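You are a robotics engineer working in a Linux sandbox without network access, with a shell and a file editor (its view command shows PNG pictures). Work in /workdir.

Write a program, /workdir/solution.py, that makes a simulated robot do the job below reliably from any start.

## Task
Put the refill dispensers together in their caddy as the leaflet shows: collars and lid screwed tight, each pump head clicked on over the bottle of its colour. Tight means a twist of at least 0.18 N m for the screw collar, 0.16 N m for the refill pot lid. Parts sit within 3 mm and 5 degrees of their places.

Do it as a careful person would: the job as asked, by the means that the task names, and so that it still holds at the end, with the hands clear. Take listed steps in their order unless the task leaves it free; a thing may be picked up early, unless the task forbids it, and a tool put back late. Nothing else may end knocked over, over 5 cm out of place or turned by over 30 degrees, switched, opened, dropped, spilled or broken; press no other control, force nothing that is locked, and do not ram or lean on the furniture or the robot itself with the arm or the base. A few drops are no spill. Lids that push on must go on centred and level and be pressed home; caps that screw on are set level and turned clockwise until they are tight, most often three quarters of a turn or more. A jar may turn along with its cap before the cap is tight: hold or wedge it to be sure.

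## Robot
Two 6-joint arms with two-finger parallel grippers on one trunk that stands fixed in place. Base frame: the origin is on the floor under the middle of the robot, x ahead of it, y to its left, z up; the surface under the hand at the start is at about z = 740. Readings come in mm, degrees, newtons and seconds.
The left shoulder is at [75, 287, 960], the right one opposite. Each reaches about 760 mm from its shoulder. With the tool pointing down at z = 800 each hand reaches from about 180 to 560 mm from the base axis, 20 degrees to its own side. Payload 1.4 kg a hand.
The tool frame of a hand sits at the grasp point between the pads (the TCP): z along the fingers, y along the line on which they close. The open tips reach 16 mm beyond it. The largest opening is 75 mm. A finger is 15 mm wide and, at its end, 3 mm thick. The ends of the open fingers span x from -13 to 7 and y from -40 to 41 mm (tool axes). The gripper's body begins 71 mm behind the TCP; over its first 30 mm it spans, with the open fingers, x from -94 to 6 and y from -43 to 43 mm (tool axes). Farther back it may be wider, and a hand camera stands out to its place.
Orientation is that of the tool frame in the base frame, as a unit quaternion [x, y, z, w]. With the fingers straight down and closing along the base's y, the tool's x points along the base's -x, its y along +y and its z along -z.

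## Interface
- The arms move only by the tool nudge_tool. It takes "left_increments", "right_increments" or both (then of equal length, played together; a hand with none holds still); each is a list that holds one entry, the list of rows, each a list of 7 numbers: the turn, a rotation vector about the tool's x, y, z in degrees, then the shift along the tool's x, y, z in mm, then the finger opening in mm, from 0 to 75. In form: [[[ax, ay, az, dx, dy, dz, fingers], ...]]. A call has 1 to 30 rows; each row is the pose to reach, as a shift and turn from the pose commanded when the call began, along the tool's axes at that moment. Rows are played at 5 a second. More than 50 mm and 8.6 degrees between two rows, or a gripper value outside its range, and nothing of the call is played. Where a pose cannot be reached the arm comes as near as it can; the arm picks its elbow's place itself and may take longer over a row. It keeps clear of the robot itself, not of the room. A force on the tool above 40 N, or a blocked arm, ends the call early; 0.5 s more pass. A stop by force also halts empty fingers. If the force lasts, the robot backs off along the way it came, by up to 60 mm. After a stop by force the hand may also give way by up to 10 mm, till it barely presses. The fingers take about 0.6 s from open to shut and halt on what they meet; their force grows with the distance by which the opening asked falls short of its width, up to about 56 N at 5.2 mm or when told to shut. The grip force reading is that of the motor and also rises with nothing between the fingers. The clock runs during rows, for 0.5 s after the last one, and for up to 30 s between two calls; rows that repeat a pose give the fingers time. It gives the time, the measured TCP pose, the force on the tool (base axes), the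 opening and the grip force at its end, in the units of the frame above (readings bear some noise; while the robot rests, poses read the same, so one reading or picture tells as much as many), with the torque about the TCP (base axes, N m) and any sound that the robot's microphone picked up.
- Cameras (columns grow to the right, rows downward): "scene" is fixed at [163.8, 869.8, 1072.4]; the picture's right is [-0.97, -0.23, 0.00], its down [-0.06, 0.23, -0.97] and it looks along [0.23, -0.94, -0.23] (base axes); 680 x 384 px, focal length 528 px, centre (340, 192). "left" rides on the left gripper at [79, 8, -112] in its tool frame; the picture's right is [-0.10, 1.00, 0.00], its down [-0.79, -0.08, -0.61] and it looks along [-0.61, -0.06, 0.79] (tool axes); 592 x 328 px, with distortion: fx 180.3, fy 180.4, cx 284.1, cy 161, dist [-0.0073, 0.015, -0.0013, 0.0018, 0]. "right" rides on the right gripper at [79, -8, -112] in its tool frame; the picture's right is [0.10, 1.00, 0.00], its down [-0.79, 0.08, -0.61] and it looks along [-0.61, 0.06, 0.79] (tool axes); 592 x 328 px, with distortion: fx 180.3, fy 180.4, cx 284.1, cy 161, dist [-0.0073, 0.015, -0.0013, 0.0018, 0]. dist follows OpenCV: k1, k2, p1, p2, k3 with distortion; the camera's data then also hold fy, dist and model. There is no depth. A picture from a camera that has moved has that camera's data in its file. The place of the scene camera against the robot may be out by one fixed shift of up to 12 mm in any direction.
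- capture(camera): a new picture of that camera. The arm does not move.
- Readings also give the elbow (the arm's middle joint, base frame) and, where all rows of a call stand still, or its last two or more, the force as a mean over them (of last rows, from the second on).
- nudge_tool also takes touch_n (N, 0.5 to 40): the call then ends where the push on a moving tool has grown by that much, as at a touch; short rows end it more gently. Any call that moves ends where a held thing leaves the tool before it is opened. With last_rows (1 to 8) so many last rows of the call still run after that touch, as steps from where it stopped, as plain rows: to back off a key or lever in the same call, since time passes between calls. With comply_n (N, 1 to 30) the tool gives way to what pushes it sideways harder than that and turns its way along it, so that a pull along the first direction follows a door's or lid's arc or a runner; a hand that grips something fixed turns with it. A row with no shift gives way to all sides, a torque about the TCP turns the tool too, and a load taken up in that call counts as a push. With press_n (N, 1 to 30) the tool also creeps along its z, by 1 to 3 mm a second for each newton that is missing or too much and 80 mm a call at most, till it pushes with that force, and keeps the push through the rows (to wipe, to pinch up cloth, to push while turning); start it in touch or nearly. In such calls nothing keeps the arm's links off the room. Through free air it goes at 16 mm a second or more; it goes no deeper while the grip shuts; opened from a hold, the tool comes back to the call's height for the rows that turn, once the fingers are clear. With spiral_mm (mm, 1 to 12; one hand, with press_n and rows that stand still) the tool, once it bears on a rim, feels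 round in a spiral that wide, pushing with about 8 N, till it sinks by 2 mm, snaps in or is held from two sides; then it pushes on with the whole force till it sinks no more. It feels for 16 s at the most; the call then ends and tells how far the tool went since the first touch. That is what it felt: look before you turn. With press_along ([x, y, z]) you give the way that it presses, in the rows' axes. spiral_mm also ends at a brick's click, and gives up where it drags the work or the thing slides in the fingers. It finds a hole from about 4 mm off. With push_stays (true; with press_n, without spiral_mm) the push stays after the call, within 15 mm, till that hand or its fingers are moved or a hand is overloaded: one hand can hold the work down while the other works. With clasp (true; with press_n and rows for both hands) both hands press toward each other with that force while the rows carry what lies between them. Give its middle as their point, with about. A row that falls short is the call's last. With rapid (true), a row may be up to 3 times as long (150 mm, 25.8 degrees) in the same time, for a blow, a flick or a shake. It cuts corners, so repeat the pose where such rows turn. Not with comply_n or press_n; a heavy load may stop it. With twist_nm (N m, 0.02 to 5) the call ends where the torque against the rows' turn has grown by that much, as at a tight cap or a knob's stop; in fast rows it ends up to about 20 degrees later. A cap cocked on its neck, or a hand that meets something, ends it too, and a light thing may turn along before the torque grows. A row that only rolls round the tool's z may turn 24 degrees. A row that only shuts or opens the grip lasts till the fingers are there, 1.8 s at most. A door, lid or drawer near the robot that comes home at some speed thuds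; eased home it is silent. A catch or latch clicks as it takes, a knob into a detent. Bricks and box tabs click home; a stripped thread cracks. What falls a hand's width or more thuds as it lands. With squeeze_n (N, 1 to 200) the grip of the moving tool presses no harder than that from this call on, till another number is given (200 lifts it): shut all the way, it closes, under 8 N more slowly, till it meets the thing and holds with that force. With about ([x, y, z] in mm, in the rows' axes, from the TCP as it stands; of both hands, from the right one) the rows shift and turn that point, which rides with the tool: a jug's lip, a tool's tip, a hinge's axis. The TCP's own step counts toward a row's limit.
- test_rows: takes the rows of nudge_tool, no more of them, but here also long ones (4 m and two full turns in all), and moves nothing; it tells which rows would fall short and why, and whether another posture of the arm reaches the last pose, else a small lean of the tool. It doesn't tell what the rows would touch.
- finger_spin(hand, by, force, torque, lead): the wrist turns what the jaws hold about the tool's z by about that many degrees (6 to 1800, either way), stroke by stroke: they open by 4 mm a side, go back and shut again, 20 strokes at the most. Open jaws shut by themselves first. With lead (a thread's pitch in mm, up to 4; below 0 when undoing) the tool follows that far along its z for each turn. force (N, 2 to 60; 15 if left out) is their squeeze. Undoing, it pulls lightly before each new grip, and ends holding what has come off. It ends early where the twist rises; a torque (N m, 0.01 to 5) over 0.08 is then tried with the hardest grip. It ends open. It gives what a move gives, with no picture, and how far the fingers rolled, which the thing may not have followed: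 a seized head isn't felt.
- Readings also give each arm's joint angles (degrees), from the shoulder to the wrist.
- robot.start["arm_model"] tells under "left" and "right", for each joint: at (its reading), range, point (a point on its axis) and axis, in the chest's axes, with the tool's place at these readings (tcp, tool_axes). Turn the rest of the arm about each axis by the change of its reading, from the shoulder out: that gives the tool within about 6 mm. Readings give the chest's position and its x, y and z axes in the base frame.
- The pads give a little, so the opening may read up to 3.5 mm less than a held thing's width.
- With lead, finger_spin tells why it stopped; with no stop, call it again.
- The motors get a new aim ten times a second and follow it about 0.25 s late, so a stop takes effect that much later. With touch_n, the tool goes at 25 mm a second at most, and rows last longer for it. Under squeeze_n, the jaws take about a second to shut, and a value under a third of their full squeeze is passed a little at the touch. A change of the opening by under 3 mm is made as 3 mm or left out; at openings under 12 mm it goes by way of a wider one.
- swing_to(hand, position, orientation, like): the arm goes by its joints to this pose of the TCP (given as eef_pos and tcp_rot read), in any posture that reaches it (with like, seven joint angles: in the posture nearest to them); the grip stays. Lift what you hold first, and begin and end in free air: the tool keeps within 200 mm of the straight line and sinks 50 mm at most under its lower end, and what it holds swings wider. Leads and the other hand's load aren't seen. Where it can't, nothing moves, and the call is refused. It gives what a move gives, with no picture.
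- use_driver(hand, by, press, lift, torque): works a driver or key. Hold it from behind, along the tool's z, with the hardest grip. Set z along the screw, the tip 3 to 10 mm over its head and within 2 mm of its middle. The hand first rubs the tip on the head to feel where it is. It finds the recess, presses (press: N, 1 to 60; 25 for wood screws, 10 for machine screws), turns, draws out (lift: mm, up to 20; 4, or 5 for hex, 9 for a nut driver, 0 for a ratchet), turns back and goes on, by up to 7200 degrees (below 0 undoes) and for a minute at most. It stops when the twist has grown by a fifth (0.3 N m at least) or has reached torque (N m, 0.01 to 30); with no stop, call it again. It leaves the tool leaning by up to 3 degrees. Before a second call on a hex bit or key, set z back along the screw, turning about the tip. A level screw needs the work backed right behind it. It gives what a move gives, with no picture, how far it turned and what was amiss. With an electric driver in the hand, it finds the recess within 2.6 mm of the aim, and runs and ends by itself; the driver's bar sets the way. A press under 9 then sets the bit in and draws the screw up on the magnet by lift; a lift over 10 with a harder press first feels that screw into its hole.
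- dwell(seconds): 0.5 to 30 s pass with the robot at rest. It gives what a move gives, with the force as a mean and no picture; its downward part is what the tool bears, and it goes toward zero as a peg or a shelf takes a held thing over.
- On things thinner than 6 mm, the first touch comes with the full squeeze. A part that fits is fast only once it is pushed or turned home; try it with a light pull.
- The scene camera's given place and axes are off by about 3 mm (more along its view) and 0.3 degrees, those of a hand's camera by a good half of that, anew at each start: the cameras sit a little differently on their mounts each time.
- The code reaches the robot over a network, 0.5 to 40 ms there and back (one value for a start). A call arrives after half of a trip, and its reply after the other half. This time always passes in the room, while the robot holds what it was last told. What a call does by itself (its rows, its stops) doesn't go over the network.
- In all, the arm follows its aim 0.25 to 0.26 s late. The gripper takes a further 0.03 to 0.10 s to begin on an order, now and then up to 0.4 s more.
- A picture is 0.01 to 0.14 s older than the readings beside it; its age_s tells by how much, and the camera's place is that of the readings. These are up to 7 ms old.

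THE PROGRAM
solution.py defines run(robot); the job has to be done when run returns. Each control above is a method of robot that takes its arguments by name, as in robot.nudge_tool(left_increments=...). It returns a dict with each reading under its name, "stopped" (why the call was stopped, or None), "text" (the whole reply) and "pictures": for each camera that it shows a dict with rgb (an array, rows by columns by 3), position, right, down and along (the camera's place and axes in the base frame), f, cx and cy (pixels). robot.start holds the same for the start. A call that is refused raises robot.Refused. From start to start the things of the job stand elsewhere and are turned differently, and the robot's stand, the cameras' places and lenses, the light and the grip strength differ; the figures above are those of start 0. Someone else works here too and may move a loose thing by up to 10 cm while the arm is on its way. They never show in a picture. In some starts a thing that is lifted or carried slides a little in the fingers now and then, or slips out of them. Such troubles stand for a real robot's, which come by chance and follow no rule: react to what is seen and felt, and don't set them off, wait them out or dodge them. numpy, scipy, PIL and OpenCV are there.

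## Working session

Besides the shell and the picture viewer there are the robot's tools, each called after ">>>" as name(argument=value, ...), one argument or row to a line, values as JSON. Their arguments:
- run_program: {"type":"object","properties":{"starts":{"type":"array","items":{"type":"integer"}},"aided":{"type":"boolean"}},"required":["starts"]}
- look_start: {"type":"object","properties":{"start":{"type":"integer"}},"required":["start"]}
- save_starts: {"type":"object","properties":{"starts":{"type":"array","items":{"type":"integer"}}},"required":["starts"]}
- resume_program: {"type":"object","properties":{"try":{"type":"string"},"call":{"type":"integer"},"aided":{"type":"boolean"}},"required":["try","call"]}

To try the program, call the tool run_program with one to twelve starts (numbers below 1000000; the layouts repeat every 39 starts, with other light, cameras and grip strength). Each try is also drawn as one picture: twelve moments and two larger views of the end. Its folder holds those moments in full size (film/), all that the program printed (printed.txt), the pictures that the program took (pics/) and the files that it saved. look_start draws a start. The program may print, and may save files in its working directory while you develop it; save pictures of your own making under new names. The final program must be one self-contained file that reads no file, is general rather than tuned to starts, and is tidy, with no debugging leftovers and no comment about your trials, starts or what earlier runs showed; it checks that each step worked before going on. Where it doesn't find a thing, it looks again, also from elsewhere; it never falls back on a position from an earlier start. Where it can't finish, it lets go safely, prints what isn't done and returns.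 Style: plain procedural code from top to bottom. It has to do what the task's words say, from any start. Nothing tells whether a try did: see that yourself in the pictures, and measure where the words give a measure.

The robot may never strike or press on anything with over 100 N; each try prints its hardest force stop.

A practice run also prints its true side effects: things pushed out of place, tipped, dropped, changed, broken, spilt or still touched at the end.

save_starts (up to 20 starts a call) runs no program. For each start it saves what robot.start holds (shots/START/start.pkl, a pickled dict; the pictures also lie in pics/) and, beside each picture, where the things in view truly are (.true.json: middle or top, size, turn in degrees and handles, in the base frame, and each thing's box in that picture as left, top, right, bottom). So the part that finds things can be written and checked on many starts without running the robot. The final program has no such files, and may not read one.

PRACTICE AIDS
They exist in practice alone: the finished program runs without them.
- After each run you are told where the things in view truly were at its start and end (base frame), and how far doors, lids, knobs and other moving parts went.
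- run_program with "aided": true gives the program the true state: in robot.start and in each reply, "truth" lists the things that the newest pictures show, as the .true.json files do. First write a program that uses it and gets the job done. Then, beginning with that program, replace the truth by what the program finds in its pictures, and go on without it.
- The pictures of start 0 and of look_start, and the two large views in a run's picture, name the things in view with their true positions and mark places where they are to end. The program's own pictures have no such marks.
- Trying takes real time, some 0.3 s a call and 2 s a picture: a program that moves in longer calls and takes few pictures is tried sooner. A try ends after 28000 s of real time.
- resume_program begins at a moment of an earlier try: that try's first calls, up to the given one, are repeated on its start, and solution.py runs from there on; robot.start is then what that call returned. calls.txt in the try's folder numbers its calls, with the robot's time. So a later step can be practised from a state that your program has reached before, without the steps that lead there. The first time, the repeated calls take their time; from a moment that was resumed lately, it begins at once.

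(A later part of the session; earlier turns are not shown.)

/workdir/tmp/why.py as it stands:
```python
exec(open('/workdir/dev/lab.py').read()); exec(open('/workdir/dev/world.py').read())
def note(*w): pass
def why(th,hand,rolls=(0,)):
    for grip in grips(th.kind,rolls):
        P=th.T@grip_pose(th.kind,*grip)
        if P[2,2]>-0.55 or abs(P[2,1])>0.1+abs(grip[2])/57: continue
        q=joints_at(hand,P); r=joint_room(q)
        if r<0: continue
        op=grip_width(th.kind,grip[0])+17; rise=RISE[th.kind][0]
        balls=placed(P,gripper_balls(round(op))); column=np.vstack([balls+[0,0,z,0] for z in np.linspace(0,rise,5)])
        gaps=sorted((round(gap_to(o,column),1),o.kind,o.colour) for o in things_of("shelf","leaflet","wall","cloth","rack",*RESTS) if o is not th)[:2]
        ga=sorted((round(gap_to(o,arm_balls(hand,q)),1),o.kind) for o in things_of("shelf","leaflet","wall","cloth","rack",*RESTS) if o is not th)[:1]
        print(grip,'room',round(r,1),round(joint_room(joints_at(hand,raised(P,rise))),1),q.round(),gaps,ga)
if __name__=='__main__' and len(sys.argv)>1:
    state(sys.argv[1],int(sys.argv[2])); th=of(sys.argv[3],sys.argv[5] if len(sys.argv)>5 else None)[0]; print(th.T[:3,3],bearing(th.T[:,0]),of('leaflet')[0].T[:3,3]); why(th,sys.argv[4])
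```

View /workdir/tmp/a.png

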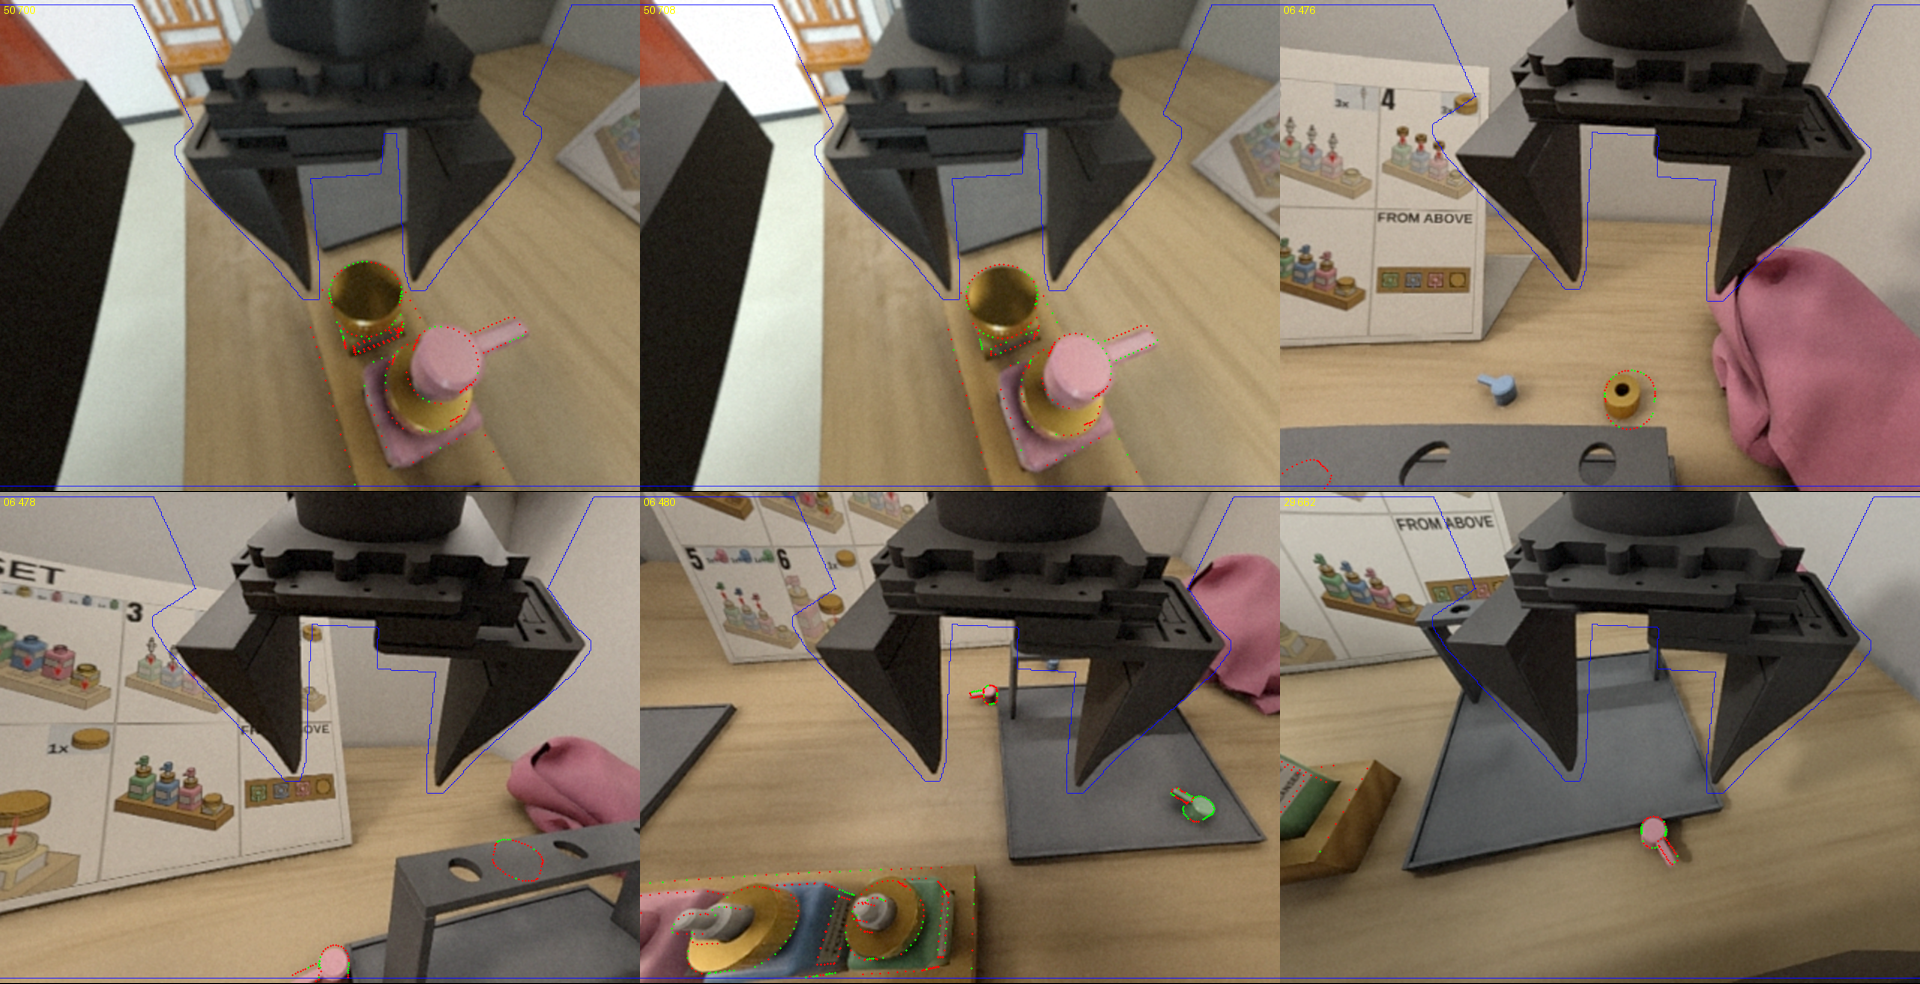

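```bash
cd /workdir; export OMP_NUM_THREADS=1 OPENBLAS_NUM_THREADS=1; grep -h 'find lid' runs/038_start106/full.txt | cut -c1-220; grep -h '^\[[56][0-9]\]   find lid' runs/03[78]*/full.txt | cut -c1-130 | awk '{print $5,$6,$7,$8,$9,$10,$11,$12,$13,$14}' ; sed -i 's/print(grip,/print(*grip,"sink",round(sinking(P,op-17,op),1),/; s/(round(gap_to(o,column),1),o.kind,o.colour)/(int(gap_to(o,column)),o.kind)/; s/(round(gap_to(o,arm_balls(hand,q)),1),o.kind)/(int(gap_to(o,arm_balls(hand,q))),o.kind)/; s/if r<0: continue/if r<-6: continue/' tmp/why.py; python3 tmp/why.py 038_start29 660 head right pink
```

```text
[58]   find lid gold [(0.67, 0.56, [632.0, -318.0], 0), (0.6, 0.63, [400.0, 239.0], 0), (0.61, 0.56, [632.0, -315.0], 180), (0.47, 0.63, [399.0, 238.0], 180), (0.32, 0.56, [503.0, -143.0], 0)]
[(0.94, 0.79, [419.0, 291.0], 0), (0.55, 0.79, [418.0, 291.0], 180),
[(0.94, 0.94, [413.0, 104.0], 0), (0.39, 0.94, [413.0, 102.0], 180),
[(0.78, 0.81, [426.0, 309.0], 0), (0.43, 0.81, [426.0, 309.0], 180),
[(0.83, 0.62, [344.0, 285.0], 0), (0.43, 0.62, [343.0, 285.0], 180),
[(0.94, 0.84, [455.0, 162.0], 0), (0.6, 0.84, [455.0, 162.0], 180),
[(0.81, 0.86, [388.0, 252.0], 0), (0.47, 0.86, [387.0, 253.0], 180),
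[(0.62, 0.86, [440.0, 214.0], 0), (0.47, 0.86, [440.0, 214.0], 180),
[(0.86, 0.82, [584.0, 398.0], 0), (0.56, 0.82, [583.0, 398.0], 180),
[(0.6, 0.85, [400.0, 237.0], 0), (0.68, 0.65, [622.0, -314.0], 0),
[(0.91, 0.89, [597.0, 184.0], 0), (0.59, 0.89, [597.0, 184.0], 180),
[(0.91, 0.9, [400.0, 317.0], 0), (0.48, 0.9, [398.0, 318.0], 180),
[(0.91, 0.94, [578.0, 299.0], 0), (0.6, 0.94, [579.0, 299.0], 180),
[(0.67, 0.56, [632.0, -318.0], 0), (0.6, 0.63, [400.0, 239.0], 0),
[(0.94, 0.94, [413.0, 104.0], 0), (0.61, 0.75, [608.0, -394.0], 0),
[(0.95, 0.92, [622.0, 355.0], 0), (0.73, 0.92, [623.0, 355.0], 180),
[(0.89, 0.9, [317.0, 334.0], 0), (0.46, 0.9, [318.0, 334.0], 180),
[(0.81, 0.88, [368.0, 191.0], 0), (0.43, 0.88, [370.0, 191.0], 180),
[(0.69, 0.91, [354.0, 124.0], 0), (0.42, 0.91, [354.0, 125.0], 180),
[(0.74, 0.78, [438.0, 289.0], 0), (0.6, 0.74, [627.0, -174.0], 0),
[(0.79, 0.84, [447.0, 184.0], 0), (0.43, 0.84, [447.0, 184.0], 180),
[(0.73, 0.87, [304.0, 202.0], 0), (0.43, 0.87, [305.0, 200.0], 180),
[(0.86, 0.88, [400.0, 327.0], 0), (0.49, 0.88, [400.0, 327.0], 180),
[(0.86, 0.82, [427.0, 310.0], 0), (0.52, 0.82, [428.0, 310.0], 180),
[(0.73, 0.86, [389.0, 252.0], 0), (0.46, 0.86, [388.0, 253.0], 180),
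[ 264.95 -355.11  740.  ] -66.22055412720728 [526. -39. 740.]
65 -52.5 0 sink 31.0 room 2.5 -1.9 [-10.  69.  82.  85.  97.  -2.] [(-41, 'rack'), (82, 'shelf')] [(-18, 'rack')]
65 -45.0 0 sink 16.0 room 11.1 5.6 [-11.  62.  91.  77.  97.  -3.] [(-29, 'rack'), (83, 'shelf')] [(-19, 'rack')]
65 -37.5 0 sink 10.9 room 19.7 13.3 [-11.  55.  99.  68.  96.  -4.] [(-6, 'rack'), (79, 'shelf')] [(-42, 'rack')]
65 -30.0 0 sink 9.7 room 28.2 20.9 [-11.  47. 107.  60.  96.  -5.] [(16, 'rack'), (58, 'shelf')] [(-23, 'rack')]
65 -22.5 0 sink 8.4 room 36.9 28.5 [-12.  40. 115.  51.  95.  -6.] [(38, 'shelf'), (39, 'rack')] [(0, 'rack')]
65 -15.0 0 sink 7.0 room 45.6 36.2 [-12.  34. 123.  42.  94.  -7.] [(17, 'shelf'), (50, 'rack')] [(24, 'rack')]
65 -7.5 0 sink 10.7 room 44.1 44.0 [-13.  27. 131.  34.  93.  -8.] [(-1, 'shelf'), (60, 'rack')] [(49, 'rack')]
65 0.0 0 sink 10.0 room 36.3 39.1 [-14.  21. 139.  25.  92.  -9.] [(-19, 'shelf'), (72, 'rack')] [(73, 'rack')]
65 7.5 0 sink 9.1 room 28.6 31.9 [-15.  15. 146.  15.  90. -10.] [(-35, 'shelf'), (82, 'rack')] [(97, 'rack')]
65 15.0 0 sink 8.2 room 21.0 24.7 [-16.  10. 154.   5.  88. -11.] [(-49, 'shelf'), (93, 'rack')] [(84, 'shelf')]
65 22.5 0 sink 7.1 room 13.5 17.5 [-18.   6. 162.  -6.  86. -12.] [(-62, 'shelf'), (107, 'rack')] [(65, 'shelf')]
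65 30.0 0 sink 5.9 room 6.1 10.3 [-20.   4. 169. -19.  83. -13.] [(-66, 'shelf'), (121, 'rack')] [(49, 'shelf')]
65 37.5 0 sink 8.7 room -0.9 3.2 [-23.   7. 176. -35.  80. -14.] [(-62, 'shelf'), (136, 'rack')] [(36, 'shelf')]
90 -52.5 0 sink 31.0 room 8.5 3.6 [  1.  66.  90.  80. 108. -12.] [(-29, 'rack'), (76, 'shelf')] [(-8, 'rack')]
90 -45.0 0 sink 16.0 room 16.7 10.9 [  0.  59.  97.  71. 107. -14.] [(-18, 'rack'), (76, 'shelf')] [(-18, 'rack')]
90 -37.5 0 sink 12.0 room 24.8 18.0 [ -1.  52. 105.  63. 105. -17.] [(0, 'rack'), (76, 'shelf')] [(-44, 'rack')]
90 -30.0 0 sink 11.9 room 32.9 25.1 [ -2.  45. 112.  55. 103. -19.] [(22, 'rack'), (59, 'shelf')] [(-22, 'rack')]
90 -22.5 0 sink 11.7 room 40.8 32.1 [ -3.  38. 120.  47. 101. -22.] [(40, 'rack'), (40, 'shelf')] [(2, 'rack')]
90 -15.0 0 sink 11.3 room 48.3 38.9 [ -5.  32. 127.  39.  98. -24.] [(22, 'shelf'), (48, 'rack')] [(27, 'rack')]
90 -7.5 0 sink 10.7 room 41.4 43.7 [ -7.  26. 134.  32.  95. -27.] [(4, 'shelf'), (56, 'rack')] [(51, 'rack')]
90 0.0 0 sink 10.0 room 34.6 37.5 [-10.  20. 140.  24.  92. -30.] [(-11, 'shelf'), (65, 'rack')] [(75, 'rack')]
90 7.5 0 sink 10.0 room 28.1 31.4 [-13.  15. 147.  16.  87. -33.] [(-26, 'shelf'), (74, 'rack')] [(97, 'rack')]
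90 15.0 0 sink 9.9 room 22.0 25.6 [-17.  10. 153.   9.  82. -36.] [(-39, 'shelf'), (85, 'rack')] [(87, 'shelf')]
90 22.5 0 sink 9.6 room 16.3 20.1 [-21.   7. 159.   1.  77. -39.] [(-51, 'shelf'), (97, 'rack')] [(70, 'shelf')]
90 30.0 0 sink 12.4 room 11.1 15.0 [-26.   6. 164.  -7.  70. -42.] [(-53, 'shelf'), (111, 'rack')] [(56, 'shelf')]
90 37.5 0 sink 12.6 room 6.6 10.3 [-32.   7. 168. -16.  62. -46.] [(-49, 'shelf'), (125, 'rack')] [(40, 'shelf')]
90 45.0 0 sink 12.6 room 3.2 6.3 [-39.  12. 172. -26.  54. -50.] [(-42, 'shelf'), (139, 'rack')] [(16, 'shelf')]
90 52.5 0 sink 12.4 room 1.2 3.1 [-46.  19. 174. -35.  45. -55.] [(-49, 'shelf'), (153, 'rack')] [(-9, 'shelf')]
115 -52.5 0 sink 31.0 room 19.9 14.4 [ 11.  61. 102.  68. 119. -22.] [(10, 'rack'), (57, 'caddy')] [(-13, 'rack')]
115 -45.0 0 sink 16.0 room 27.6 21.0 [ 10.  54. 109.  60. 116. -26.] [(18, 'rack'), (69, 'bottle')] [(-13, 'rack')]
115 -37.5 0 sink 12.0 room 35.0 27.4 [  9.  47. 116.  53. 114. -30.] [(31, 'rack'), (72, 'shelf')] [(-16, 'rack')]
115 -30.0 0 sink 11.9 room 42.0 33.3 [  7.  40. 122.  46. 110. -34.] [(48, 'rack'), (62, 'shelf')] [(-1, 'rack')]
115 -22.5 0 sink 11.7 room 47.1 38.9 [  4.  34. 128.  39. 106. -39.] [(48, 'shelf'), (56, 'rack')] [(19, 'rack')]
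115 -15.0 0 sink 11.3 room 41.5 43.3 [  1.  28. 134.  33. 102. -43.] [(35, 'shelf'), (60, 'rack')] [(41, 'rack')]
115 -7.5 0 sink 10.7 room 36.2 38.7 [ -2.  23. 139.  28.  97. -47.] [(22, 'shelf'), (66, 'rack')] [(62, 'rack')]
115 0.0 0 sink 10.0 room 31.5 34.4 [ -6.  18. 144.  23.  92. -52.] [(10, 'shelf'), (72, 'rack')] [(81, 'rack')]
115 7.5 0 sink 10.8 room 27.3 30.6 [-11.  14. 148.  18.  85. -56.] [(0, 'shelf'), (79, 'rack')] [(99, 'rack')]
115 15.0 0 sink 11.5 room 23.8 27.4 [-17.  11. 151.  15.  78. -61.] [(-9, 'shelf'), (87, 'rack')] [(92, 'shelf')]
115 22.5 0 sink 12.1 room 21.1 24.8 [-23.  10. 154.  12.  71. -67.] [(-10, 'shelf'), (96, 'rack')] [(81, 'shelf')]
115 30.0 0 sink 12.4 room 19.4 22.9 [-29.  11. 156.  10.  63. -73.] [(-3, 'shelf'), (107, 'rack')] [(69, 'shelf')]
115 37.5 0 sink 12.6 room 18.9 21.9 [-36.  13. 156.  10.  55. -80.] [(2, 'shelf'), (118, 'rack')] [(52, 'shelf')]
115 45.0 0 sink 12.6 room 19.7 22.0 [-42.  17. 155.  11.  47. -88.] [(-11, 'shelf'), (128, 'rack')] [(34, 'shelf')]
115 52.5 0 sink 12.4 room 20.9 21.3 [-48.  22. 153.  16.  40. -97.] [(-25, 'shelf'), (138, 'rack')] [(26, 'shelf')]
262 -52.5 0 sink 23.0 room 3.8 -1.4 [-69.  58. 171. -56.  41. 104.] [(-85, 'shelf'), (154, 'rack')] [(-44, 'shelf')]
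262 -45.0 0 sink 11.9 room 0.7 -2.6 [-63.  49. 174. -53.  49. 110.] [(-87, 'shelf'), (154, 'rack')] [(-37, 'shelf')]
262 -37.5 0 sink 8.0 room -0.9 -1.7 [-56.  37. 176. -45.  58. 117.] [(-79, 'shelf'), (154, 'rack')] [(-44, 'shelf')]
262 -30.0 0 sink 8.7 room -4.9 -5.3 [-48.  24. 175. -31.  66. 123.] [(-61, 'shelf'), (149, 'rack')] [(-34, 'shelf')]
270 -52.5 0 sink 23.0 room 10.6 6.7 [-69.  49. 164. -29.  40.  90.] [(-63, 'shelf'), (152, 'rack')] [(-43, 'shelf')]
270 -45.0 0 sink 11.9 room 7.1 4.9 [-64.  41. 168. -29.  48.  97.] [(-67, 'shelf'), (152, 'rack')] [(-22, 'shelf')]
270 -37.5 0 sink 12.0 room 5.1 4.7 [-58.  32. 170. -26.  56. 104.] [(-73, 'shelf'), (152, 'rack')] [(-23, 'shelf')]
270 -30.0 0 sink 11.9 room 4.8 6.0 [-51.  22. 170. -19.  64. 111.] [(-61, 'shelf'), (149, 'rack')] [(-27, 'shelf')]
270 -22.5 0 sink 9.2 room 0.7 0.4 [-44.  15. 169. -10.  72. 117.] [(-46, 'shelf'), (131, 'rack')] [(-6, 'shelf')]
270 -15.0 0 sink 9.6 room -5.5 -5.8 [-37.  10. 166.  -0.  80. 124.] [(-27, 'shelf'), (112, 'rack')] [(18, 'shelf')]
278 -52.5 0 sink 23.0 room 17.9 14.7 [-68.  46. 157.  -9.  41.  79.] [(-48, 'shelf'), (151, 'rack')] [(-29, 'shelf')]
278 -45.0 0 sink 11.9 room 14.0 12.2 [-64.  38. 161. -12.  48.  86.] [(-48, 'shelf'), (151, 'rack')] [(-22, 'shelf')]
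278 -37.5 0 sink 12.0 room 11.4 11.1 [-59.  30. 164. -11.  55.  93.] [(-55, 'shelf'), (151, 'rack')] [(-5, 'shelf')]
278 -30.0 0 sink 11.9 room 10.3 11.3 [-53.  23. 165.  -8.  63. 100.] [(-58, 'shelf'), (150, 'rack')] [(-10, 'shelf')]
278 -22.5 0 sink 11.7 room 10.6 10.8 [-46.  16. 164.  -3.  71. 107.] [(-43, 'shelf'), (133, 'rack')] [(0, 'shelf')]
278 -15.0 0 sink 11.3 room 4.6 4.4 [-39.  12. 163.   4.  78. 113.] [(-24, 'shelf'), (115, 'rack')] [(22, 'shelf')]
278 -7.5 0 sink 10.7 room -1.7 -1.9 [-32.  10. 160.  11.  86. 120.] [(-17, 'shelf'), (97, 'rack')] [(45, 'shelf')]
0 -52.5 0 sink 19.8 room 14.0 8.7 [-40.  62.  97.  74.  70.  20.] [(56, 'shelf'), (78, 'cloth')] [(43, 'cloth')]
0 -45.0 0 sink 8.7 room 21.8 15.5 [-39.  55. 104.  66.  72.  24.] [(56, 'shelf'), (91, 'cloth')] [(46, 'cloth')]
0 -37.5 0 sink 10.8 room 30.3 23.1 [-38.  48. 112.  58.  74.  27.] [(52, 'shelf'), (96, 'rack')] [(59, 'cloth')]
0 -30.0 0 sink 10.8 room 37.8 29.5 [-36.  42. 118.  50.  77.  30.] [(49, 'shelf'), (96, 'rack')] [(77, 'cloth')]
0 -22.5 0 sink 10.6 room 45.1 35.7 [-34.  35. 125.  43.  80.  34.] [(45, 'shelf'), (96, 'rack')] [(94, 'rack')]
0 -15.0 0 sink 10.2 room 43.6 41.7 [-32.  29. 131.  36.  83.  37.] [(40, 'shelf'), (96, 'rack')] [(93, 'rack')]
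0 -7.5 0 sink 9.7 room 37.5 39.9 [-29.  23. 138.  29.  87.  40.] [(32, 'shelf'), (96, 'rack')] [(97, 'rack')]
0 0.0 0 sink 9.0 room 31.7 34.7 [-26.  18. 143.  23.  92.  44.] [(25, 'shelf'), (97, 'rack')] [(102, 'shelf')]
0 7.5 0 sink 9.8 room 26.3 29.7 [-22.  13. 149.  17.  97.  48.] [(18, 'shelf'), (98, 'rack')] [(95, 'shelf')]
0 15.0 0 sink 10.5 room 21.4 25.1 [-17.   9. 154.  11. 104.  52.] [(12, 'shelf'), (101, 'rack')] [(86, 'shelf')]
0 22.5 0 sink 11.0 room 17.1 21.0 [-11.   7. 158.   6. 110.  56.] [(7, 'shelf'), (106, 'rack')] [(77, 'shelf')]
0 30.0 0 sink 11.3 room 13.6 17.5 [ -5.   7. 161.   1. 118.  61.] [(3, 'shelf'), (98, 'caddy')] [(67, 'shelf')]
0 37.5 0 sink 11.4 room 11.1 14.7 [  2.   8. 164.  -4. 126.  67.] [(0, 'shelf'), (88, 'caddy')] [(56, 'shelf')]
0 45.0 0 sink 11.0 room 10.0 12.9 [ 10.  12. 165.  -5. 135.  75.] [(-2, 'shelf'), (81, 'caddy')] [(45, 'shelf')]
0 52.5 0 sink 11.1 room 10.5 12.5 [ 17.  18. 164.  -5. 144.  83.] [(-5, 'shelf'), (79, 'caddy')] [(32, 'shelf')]
13.5 -52.5 0 sink 27.0 room 8.7 3.7 [-34.  65.  91.  79.  76.  15.] [(57, 'shelf'), (59, 'cloth')] [(22, 'cloth')]
13.5 -45.0 0 sink 10.6 room 16.8 10.8 [-34.  58.  99.  71.  77.  17.] [(57, 'shelf'), (69, 'rack')] [(29, 'cloth')]
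13.5 -37.5 0 sink 10.8 room 25.7 18.8 [-33.  51. 107.  62.  79.  20.] [(57, 'shelf'), (69, 'rack')] [(46, 'cloth')]
13.5 -30.0 0 sink 10.8 room 33.6 25.7 [-31.  44. 114.  54.  81.  22.] [(54, 'shelf'), (70, 'rack')] [(67, 'cloth')]
13.5 -22.5 0 sink 10.6 room 41.5 32.6 [-30.  37. 121.  47.  83.  25.] [(42, 'shelf'), (70, 'rack')] [(67, 'rack')]
13.5 -15.0 0 sink 10.2 room 46.8 39.3 [-28.  31. 128.  39.  86.  27.] [(29, 'shelf'), (72, 'rack')] [(72, 'rack')]
13.5 -7.5 0 sink 9.7 room 39.9 42.3 [-26.  24. 135.  31.  88.  30.] [(18, 'shelf'), (75, 'rack')] [(82, 'rack')]
13.5 0.0 0 sink 9.0 room 33.2 36.1 [-24.  19. 142.  23.  92.  33.] [(7, 'shelf'), (79, 'rack')] [(95, 'rack')]
13.5 7.5 0 sink 9.8 room 26.7 30.1 [-21.  13. 148.  16.  96.  35.] [(-2, 'shelf'), (85, 'rack')] [(97, 'shelf')]
13.5 15.0 0 sink 10.5 room 20.5 24.3 [-17.   9. 155.   8. 101.  38.] [(-11, 'shelf'), (92, 'rack')] [(84, 'shelf')]
13.5 22.5 0 sink 11.0 room 14.7 18.8 [-13.   6. 160.   0. 107.  41.] [(-18, 'shelf'), (100, 'rack')] [(71, 'shelf')]
13.5 30.0 0 sink 11.3 room 9.4 13.6 [ -7.   5. 166.  -8. 113.  45.] [(-24, 'shelf'), (109, 'rack')] [(58, 'shelf')]
13.5 37.5 0 sink 11.4 room 4.9 8.9 [ -1.   6. 170. -17. 121.  49.] [(-29, 'shelf'), (118, 'rack')] [(45, 'shelf')]
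13.5 45.0 0 sink 11.0 room 1.3 4.7 [  7.  10. 174. -26. 130.  54.] [(-34, 'shelf'), (117, 'caddy')] [(33, 'shelf')]
13.5 52.5 0 sink 11.1 room -0.7 1.6 [ 14.  19. 176. -36. 139.  59.] [(-28, 'shelf'), (116, 'caddy')] [(20, 'shelf')]
166.5 -52.5 0 sink 27.1 room 33.3 30.8 [ 32.  47. 142.  23. 138. -53.] [(10, 'shelf'), (42, 'caddy')] [(-3, 'caddy')]
166.5 -45.0 0 sink 11.8 room 28.4 27.1 [ 29.  39. 147.  18. 132. -60.] [(12, 'shelf'), (53, 'bottle')] [(7, 'bottle')]
166.5 -37.5 0 sink 10.8 room 24.2 24.0 [ 24.  32. 151.  13. 127. -68.] [(13, 'shelf'), (68, 'bottle')] [(28, 'bottle')]
166.5 -30.0 0 sink 10.8 room 21.3 22.2 [ 20.  26. 154.  11. 121. -75.] [(12, 'shelf'), (82, 'caddy')] [(47, 'shelf')]
166.5 -22.5 0 sink 10.6 room 19.5 21.3 [ 14.  20. 156.  11. 114. -82.] [(13, 'shelf'), (90, 'caddy')] [(57, 'shelf')]
166.5 -15.0 0 sink 10.2 room 18.8 21.5 [  8.  15. 156.  13. 106. -89.] [(14, 'shelf'), (99, 'caddy')] [(67, 'shelf')]
166.5 -7.5 0 sink 9.7 room 19.3 22.5 [  1.  12. 156.  16.  99. -95.] [(15, 'shelf'), (110, 'caddy')] [(77, 'shelf')]
166.5 0.0 0 sink 9.0 room 15.8 15.8 [  -6.   11.  154.   19.   92. -102.] [(17, 'shelf'), (122, 'caddy')] [(86, 'shelf')]
166.5 7.5 0 sink 9.8 room 9.1 9.1 [ -12.   11.  151.   24.   85. -109.] [(18, 'shelf'), (122, 'rack')] [(94, 'shelf')]
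166.5 15.0 0 sink 10.5 room 2.3 2.4 [ -18.   13.  148.   30.   79. -116.] [(20, 'shelf'), (121, 'rack')] [(98, 'shelf')]
166.5 22.5 0 sink 11.0 room -4.5 -4.4 [ -24.   17.  144.   36.   73. -122.] [(23, 'shelf'), (119, 'rack')] [(99, 'shelf')]
180 -52.5 0 sink 19.1 room 21.7 18.9 [ 36.  45. 153.   3. 141. -66.] [(-27, 'shelf'), (72, 'caddy')] [(-11, 'shelf')]
180 -45.0 0 sink 7.8 room 17.3 15.9 [ 32.  37. 158.  -1. 135. -74.] [(-22, 'shelf'), (80, 'caddy')] [(-4, 'shelf')]
180 -37.5 0 sink 10.8 room 14.0 13.8 [ 26.  30. 161.  -4. 128. -83.] [(-16, 'shelf'), (82, 'caddy')] [(8, 'shelf')]
180 -30.0 0 sink 10.8 room 12.2 13.3 [ 20.  23. 163.  -2. 121. -90.] [(-10, 'shelf'), (83, 'caddy')] [(24, 'shelf')]
180 -22.5 0 sink 10.6 room 11.9 14.1 [ 14.  16. 163.   1. 114. -97.] [(-9, 'shelf'), (88, 'caddy')] [(39, 'shelf')]
180 -15.0 0 sink 10.2 room 12.9 14.3 [   7.   12.  162.    6.  106. -104.] [(-7, 'shelf'), (96, 'caddy')] [(54, 'shelf')]
180 -7.5 0 sink 9.7 room 7.7 7.6 [  -0.    9.  160.   12.   99. -110.] [(-4, 'shelf'), (106, 'caddy')] [(67, 'shelf')]
180 0.0 0 sink 9.0 room 1.1 1.2 [  -7.    9.  156.   19.   92. -117.] [(0, 'shelf'), (118, 'caddy')] [(80, 'shelf')]
180 7.5 0 sink 9.8 room -5.2 -5.1 [ -13.   11.  152.   26.   86. -123.] [(3, 'shelf'), (121, 'rack')] [(92, 'shelf')]
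193.5 -52.5 0 sink 19.1 room 9.5 5.8 [ 39.  49. 166. -26. 143. -83.] [(-61, 'shelf'), (97, 'caddy')] [(-40, 'shelf')]
193.5 -45.0 0 sink 7.8 room 5.6 3.7 [ 33.  40. 169. -28. 136. -91.] [(-54, 'shelf'), (96, 'caddy')] [(-18, 'shelf')]
193.5 -37.5 0 sink 10.8 room 3.4 3.1 [  26.   32.  172.  -27.  128. -100.] [(-44, 'shelf'), (97, 'caddy')] [(-2, 'shelf')]
193.5 -30.0 0 sink 10.8 room 3.0 4.4 [  19.   22.  172.  -20.  120. -107.] [(-35, 'shelf'), (98, 'caddy')] [(14, 'shelf')]
193.5 -22.5 0 sink 10.6 room 3.8 3.7 [  11.   14.  171.  -10.  112. -114.] [(-24, 'shelf'), (101, 'caddy')] [(30, 'shelf')]
193.5 -15.0 0 sink 10.2 room -2.6 -2.7 [   4.    9.  168.   -0.  104. -121.] [(-23, 'shelf'), (106, 'caddy')] [(45, 'shelf')]
346.5 -52.5 0 sink 19.1 room 20.7 15.0 [-46.  59. 104.  67.  65.  26.] [(43, 'shelf'), (98, 'wall')] [(58, 'wall')]
346.5 -45.0 0 sink 7.8 room 28.3 21.5 [-45.  52. 111.  60.  67.  30.] [(42, 'shelf'), (109, 'wall')] [(75, 'wall')]
346.5 -37.5 0 sink 10.8 room 36.4 28.6 [-43.  45. 118.  52.  70.  35.] [(40, 'shelf'), (116, 'rack')] [(84, 'cloth')]
346.5 -30.0 0 sink 10.8 room 43.3 34.4 [-41.  39. 124.  45.  73.  39.] [(39, 'shelf'), (116, 'rack')] [(97, 'cloth')]
346.5 -22.5 0 sink 10.6 room 45.1 39.8 [-39.  32. 130.  38.  77.  43.] [(37, 'shelf'), (116, 'rack')] [(101, 'shelf')]
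346.5 -15.0 0 sink 10.2 room 39.6 41.4 [-36.  27. 135.  32.  81.  47.] [(35, 'shelf'), (116, 'rack')] [(97, 'shelf')]
346.5 -7.5 0 sink 9.7 room 34.4 37.0 [-32.  21. 141.  27.  86.  51.] [(34, 'shelf'), (116, 'rack')] [(96, 'shelf')]
346.5 0.0 0 sink 9.0 room 29.8 32.9 [-27.  16. 145.  22.  92.  56.] [(32, 'shelf'), (116, 'rack')] [(95, 'shelf')]
346.5 7.5 0 sink 9.8 room 25.8 29.2 [-22.  13. 149.  18.  98.  61.] [(30, 'shelf'), (116, 'rack')] [(93, 'shelf')]
346.5 15.0 0 sink 10.5 room 22.4 26.1 [-17.  10. 153.  15. 106.  66.] [(29, 'shelf'), (102, 'bottle')] [(89, 'shelf')]
346.5 22.5 0 sink 11.0 room 19.9 23.7 [-11.   9. 155.  12. 113.  71.] [(27, 'shelf'), (90, 'bottle')] [(84, 'shelf')]
346.5 30.0 0 sink 11.3 room 18.4 22.0 [ -4.  10. 157.  10. 121.  78.] [(26, 'shelf'), (75, 'caddy')] [(78, 'shelf')]
346.5 37.5 0 sink 11.4 room 18.0 21.2 [  3.  12. 157.  10. 129.  85.] [(24, 'shelf'), (61, 'caddy')] [(72, 'shelf')]
346.5 45.0 0 sink 11.0 room 19.3 21.8 [ 10.  16. 156.  13. 137.  94.] [(22, 'shelf'), (50, 'caddy')] [(66, 'shelf')]
346.5 52.5 0 sink 11.1 room 13.6 13.7 [ 16.  23. 153.  18. 143. 104.] [(19, 'shelf'), (46, 'caddy')] [(59, 'shelf')]
```

```bash
cd /workdir; wc -l src/*.py
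```

```text
   191 src/10_geometry.py
   170 src/20_shapes.py
   179 src/30_vision.py
    31 src/35_colours.py
   178 src/40_motion.py
   137 src/50_calibration.py
   229 src/55_finding.py
   134 src/60_clear.py
   192 src/62_looking.py
   194 src/65_grips.py
   231 src/70_handling.py
    87 src/75_screwing.py
   246 src/80_job.py
  2199 total
```

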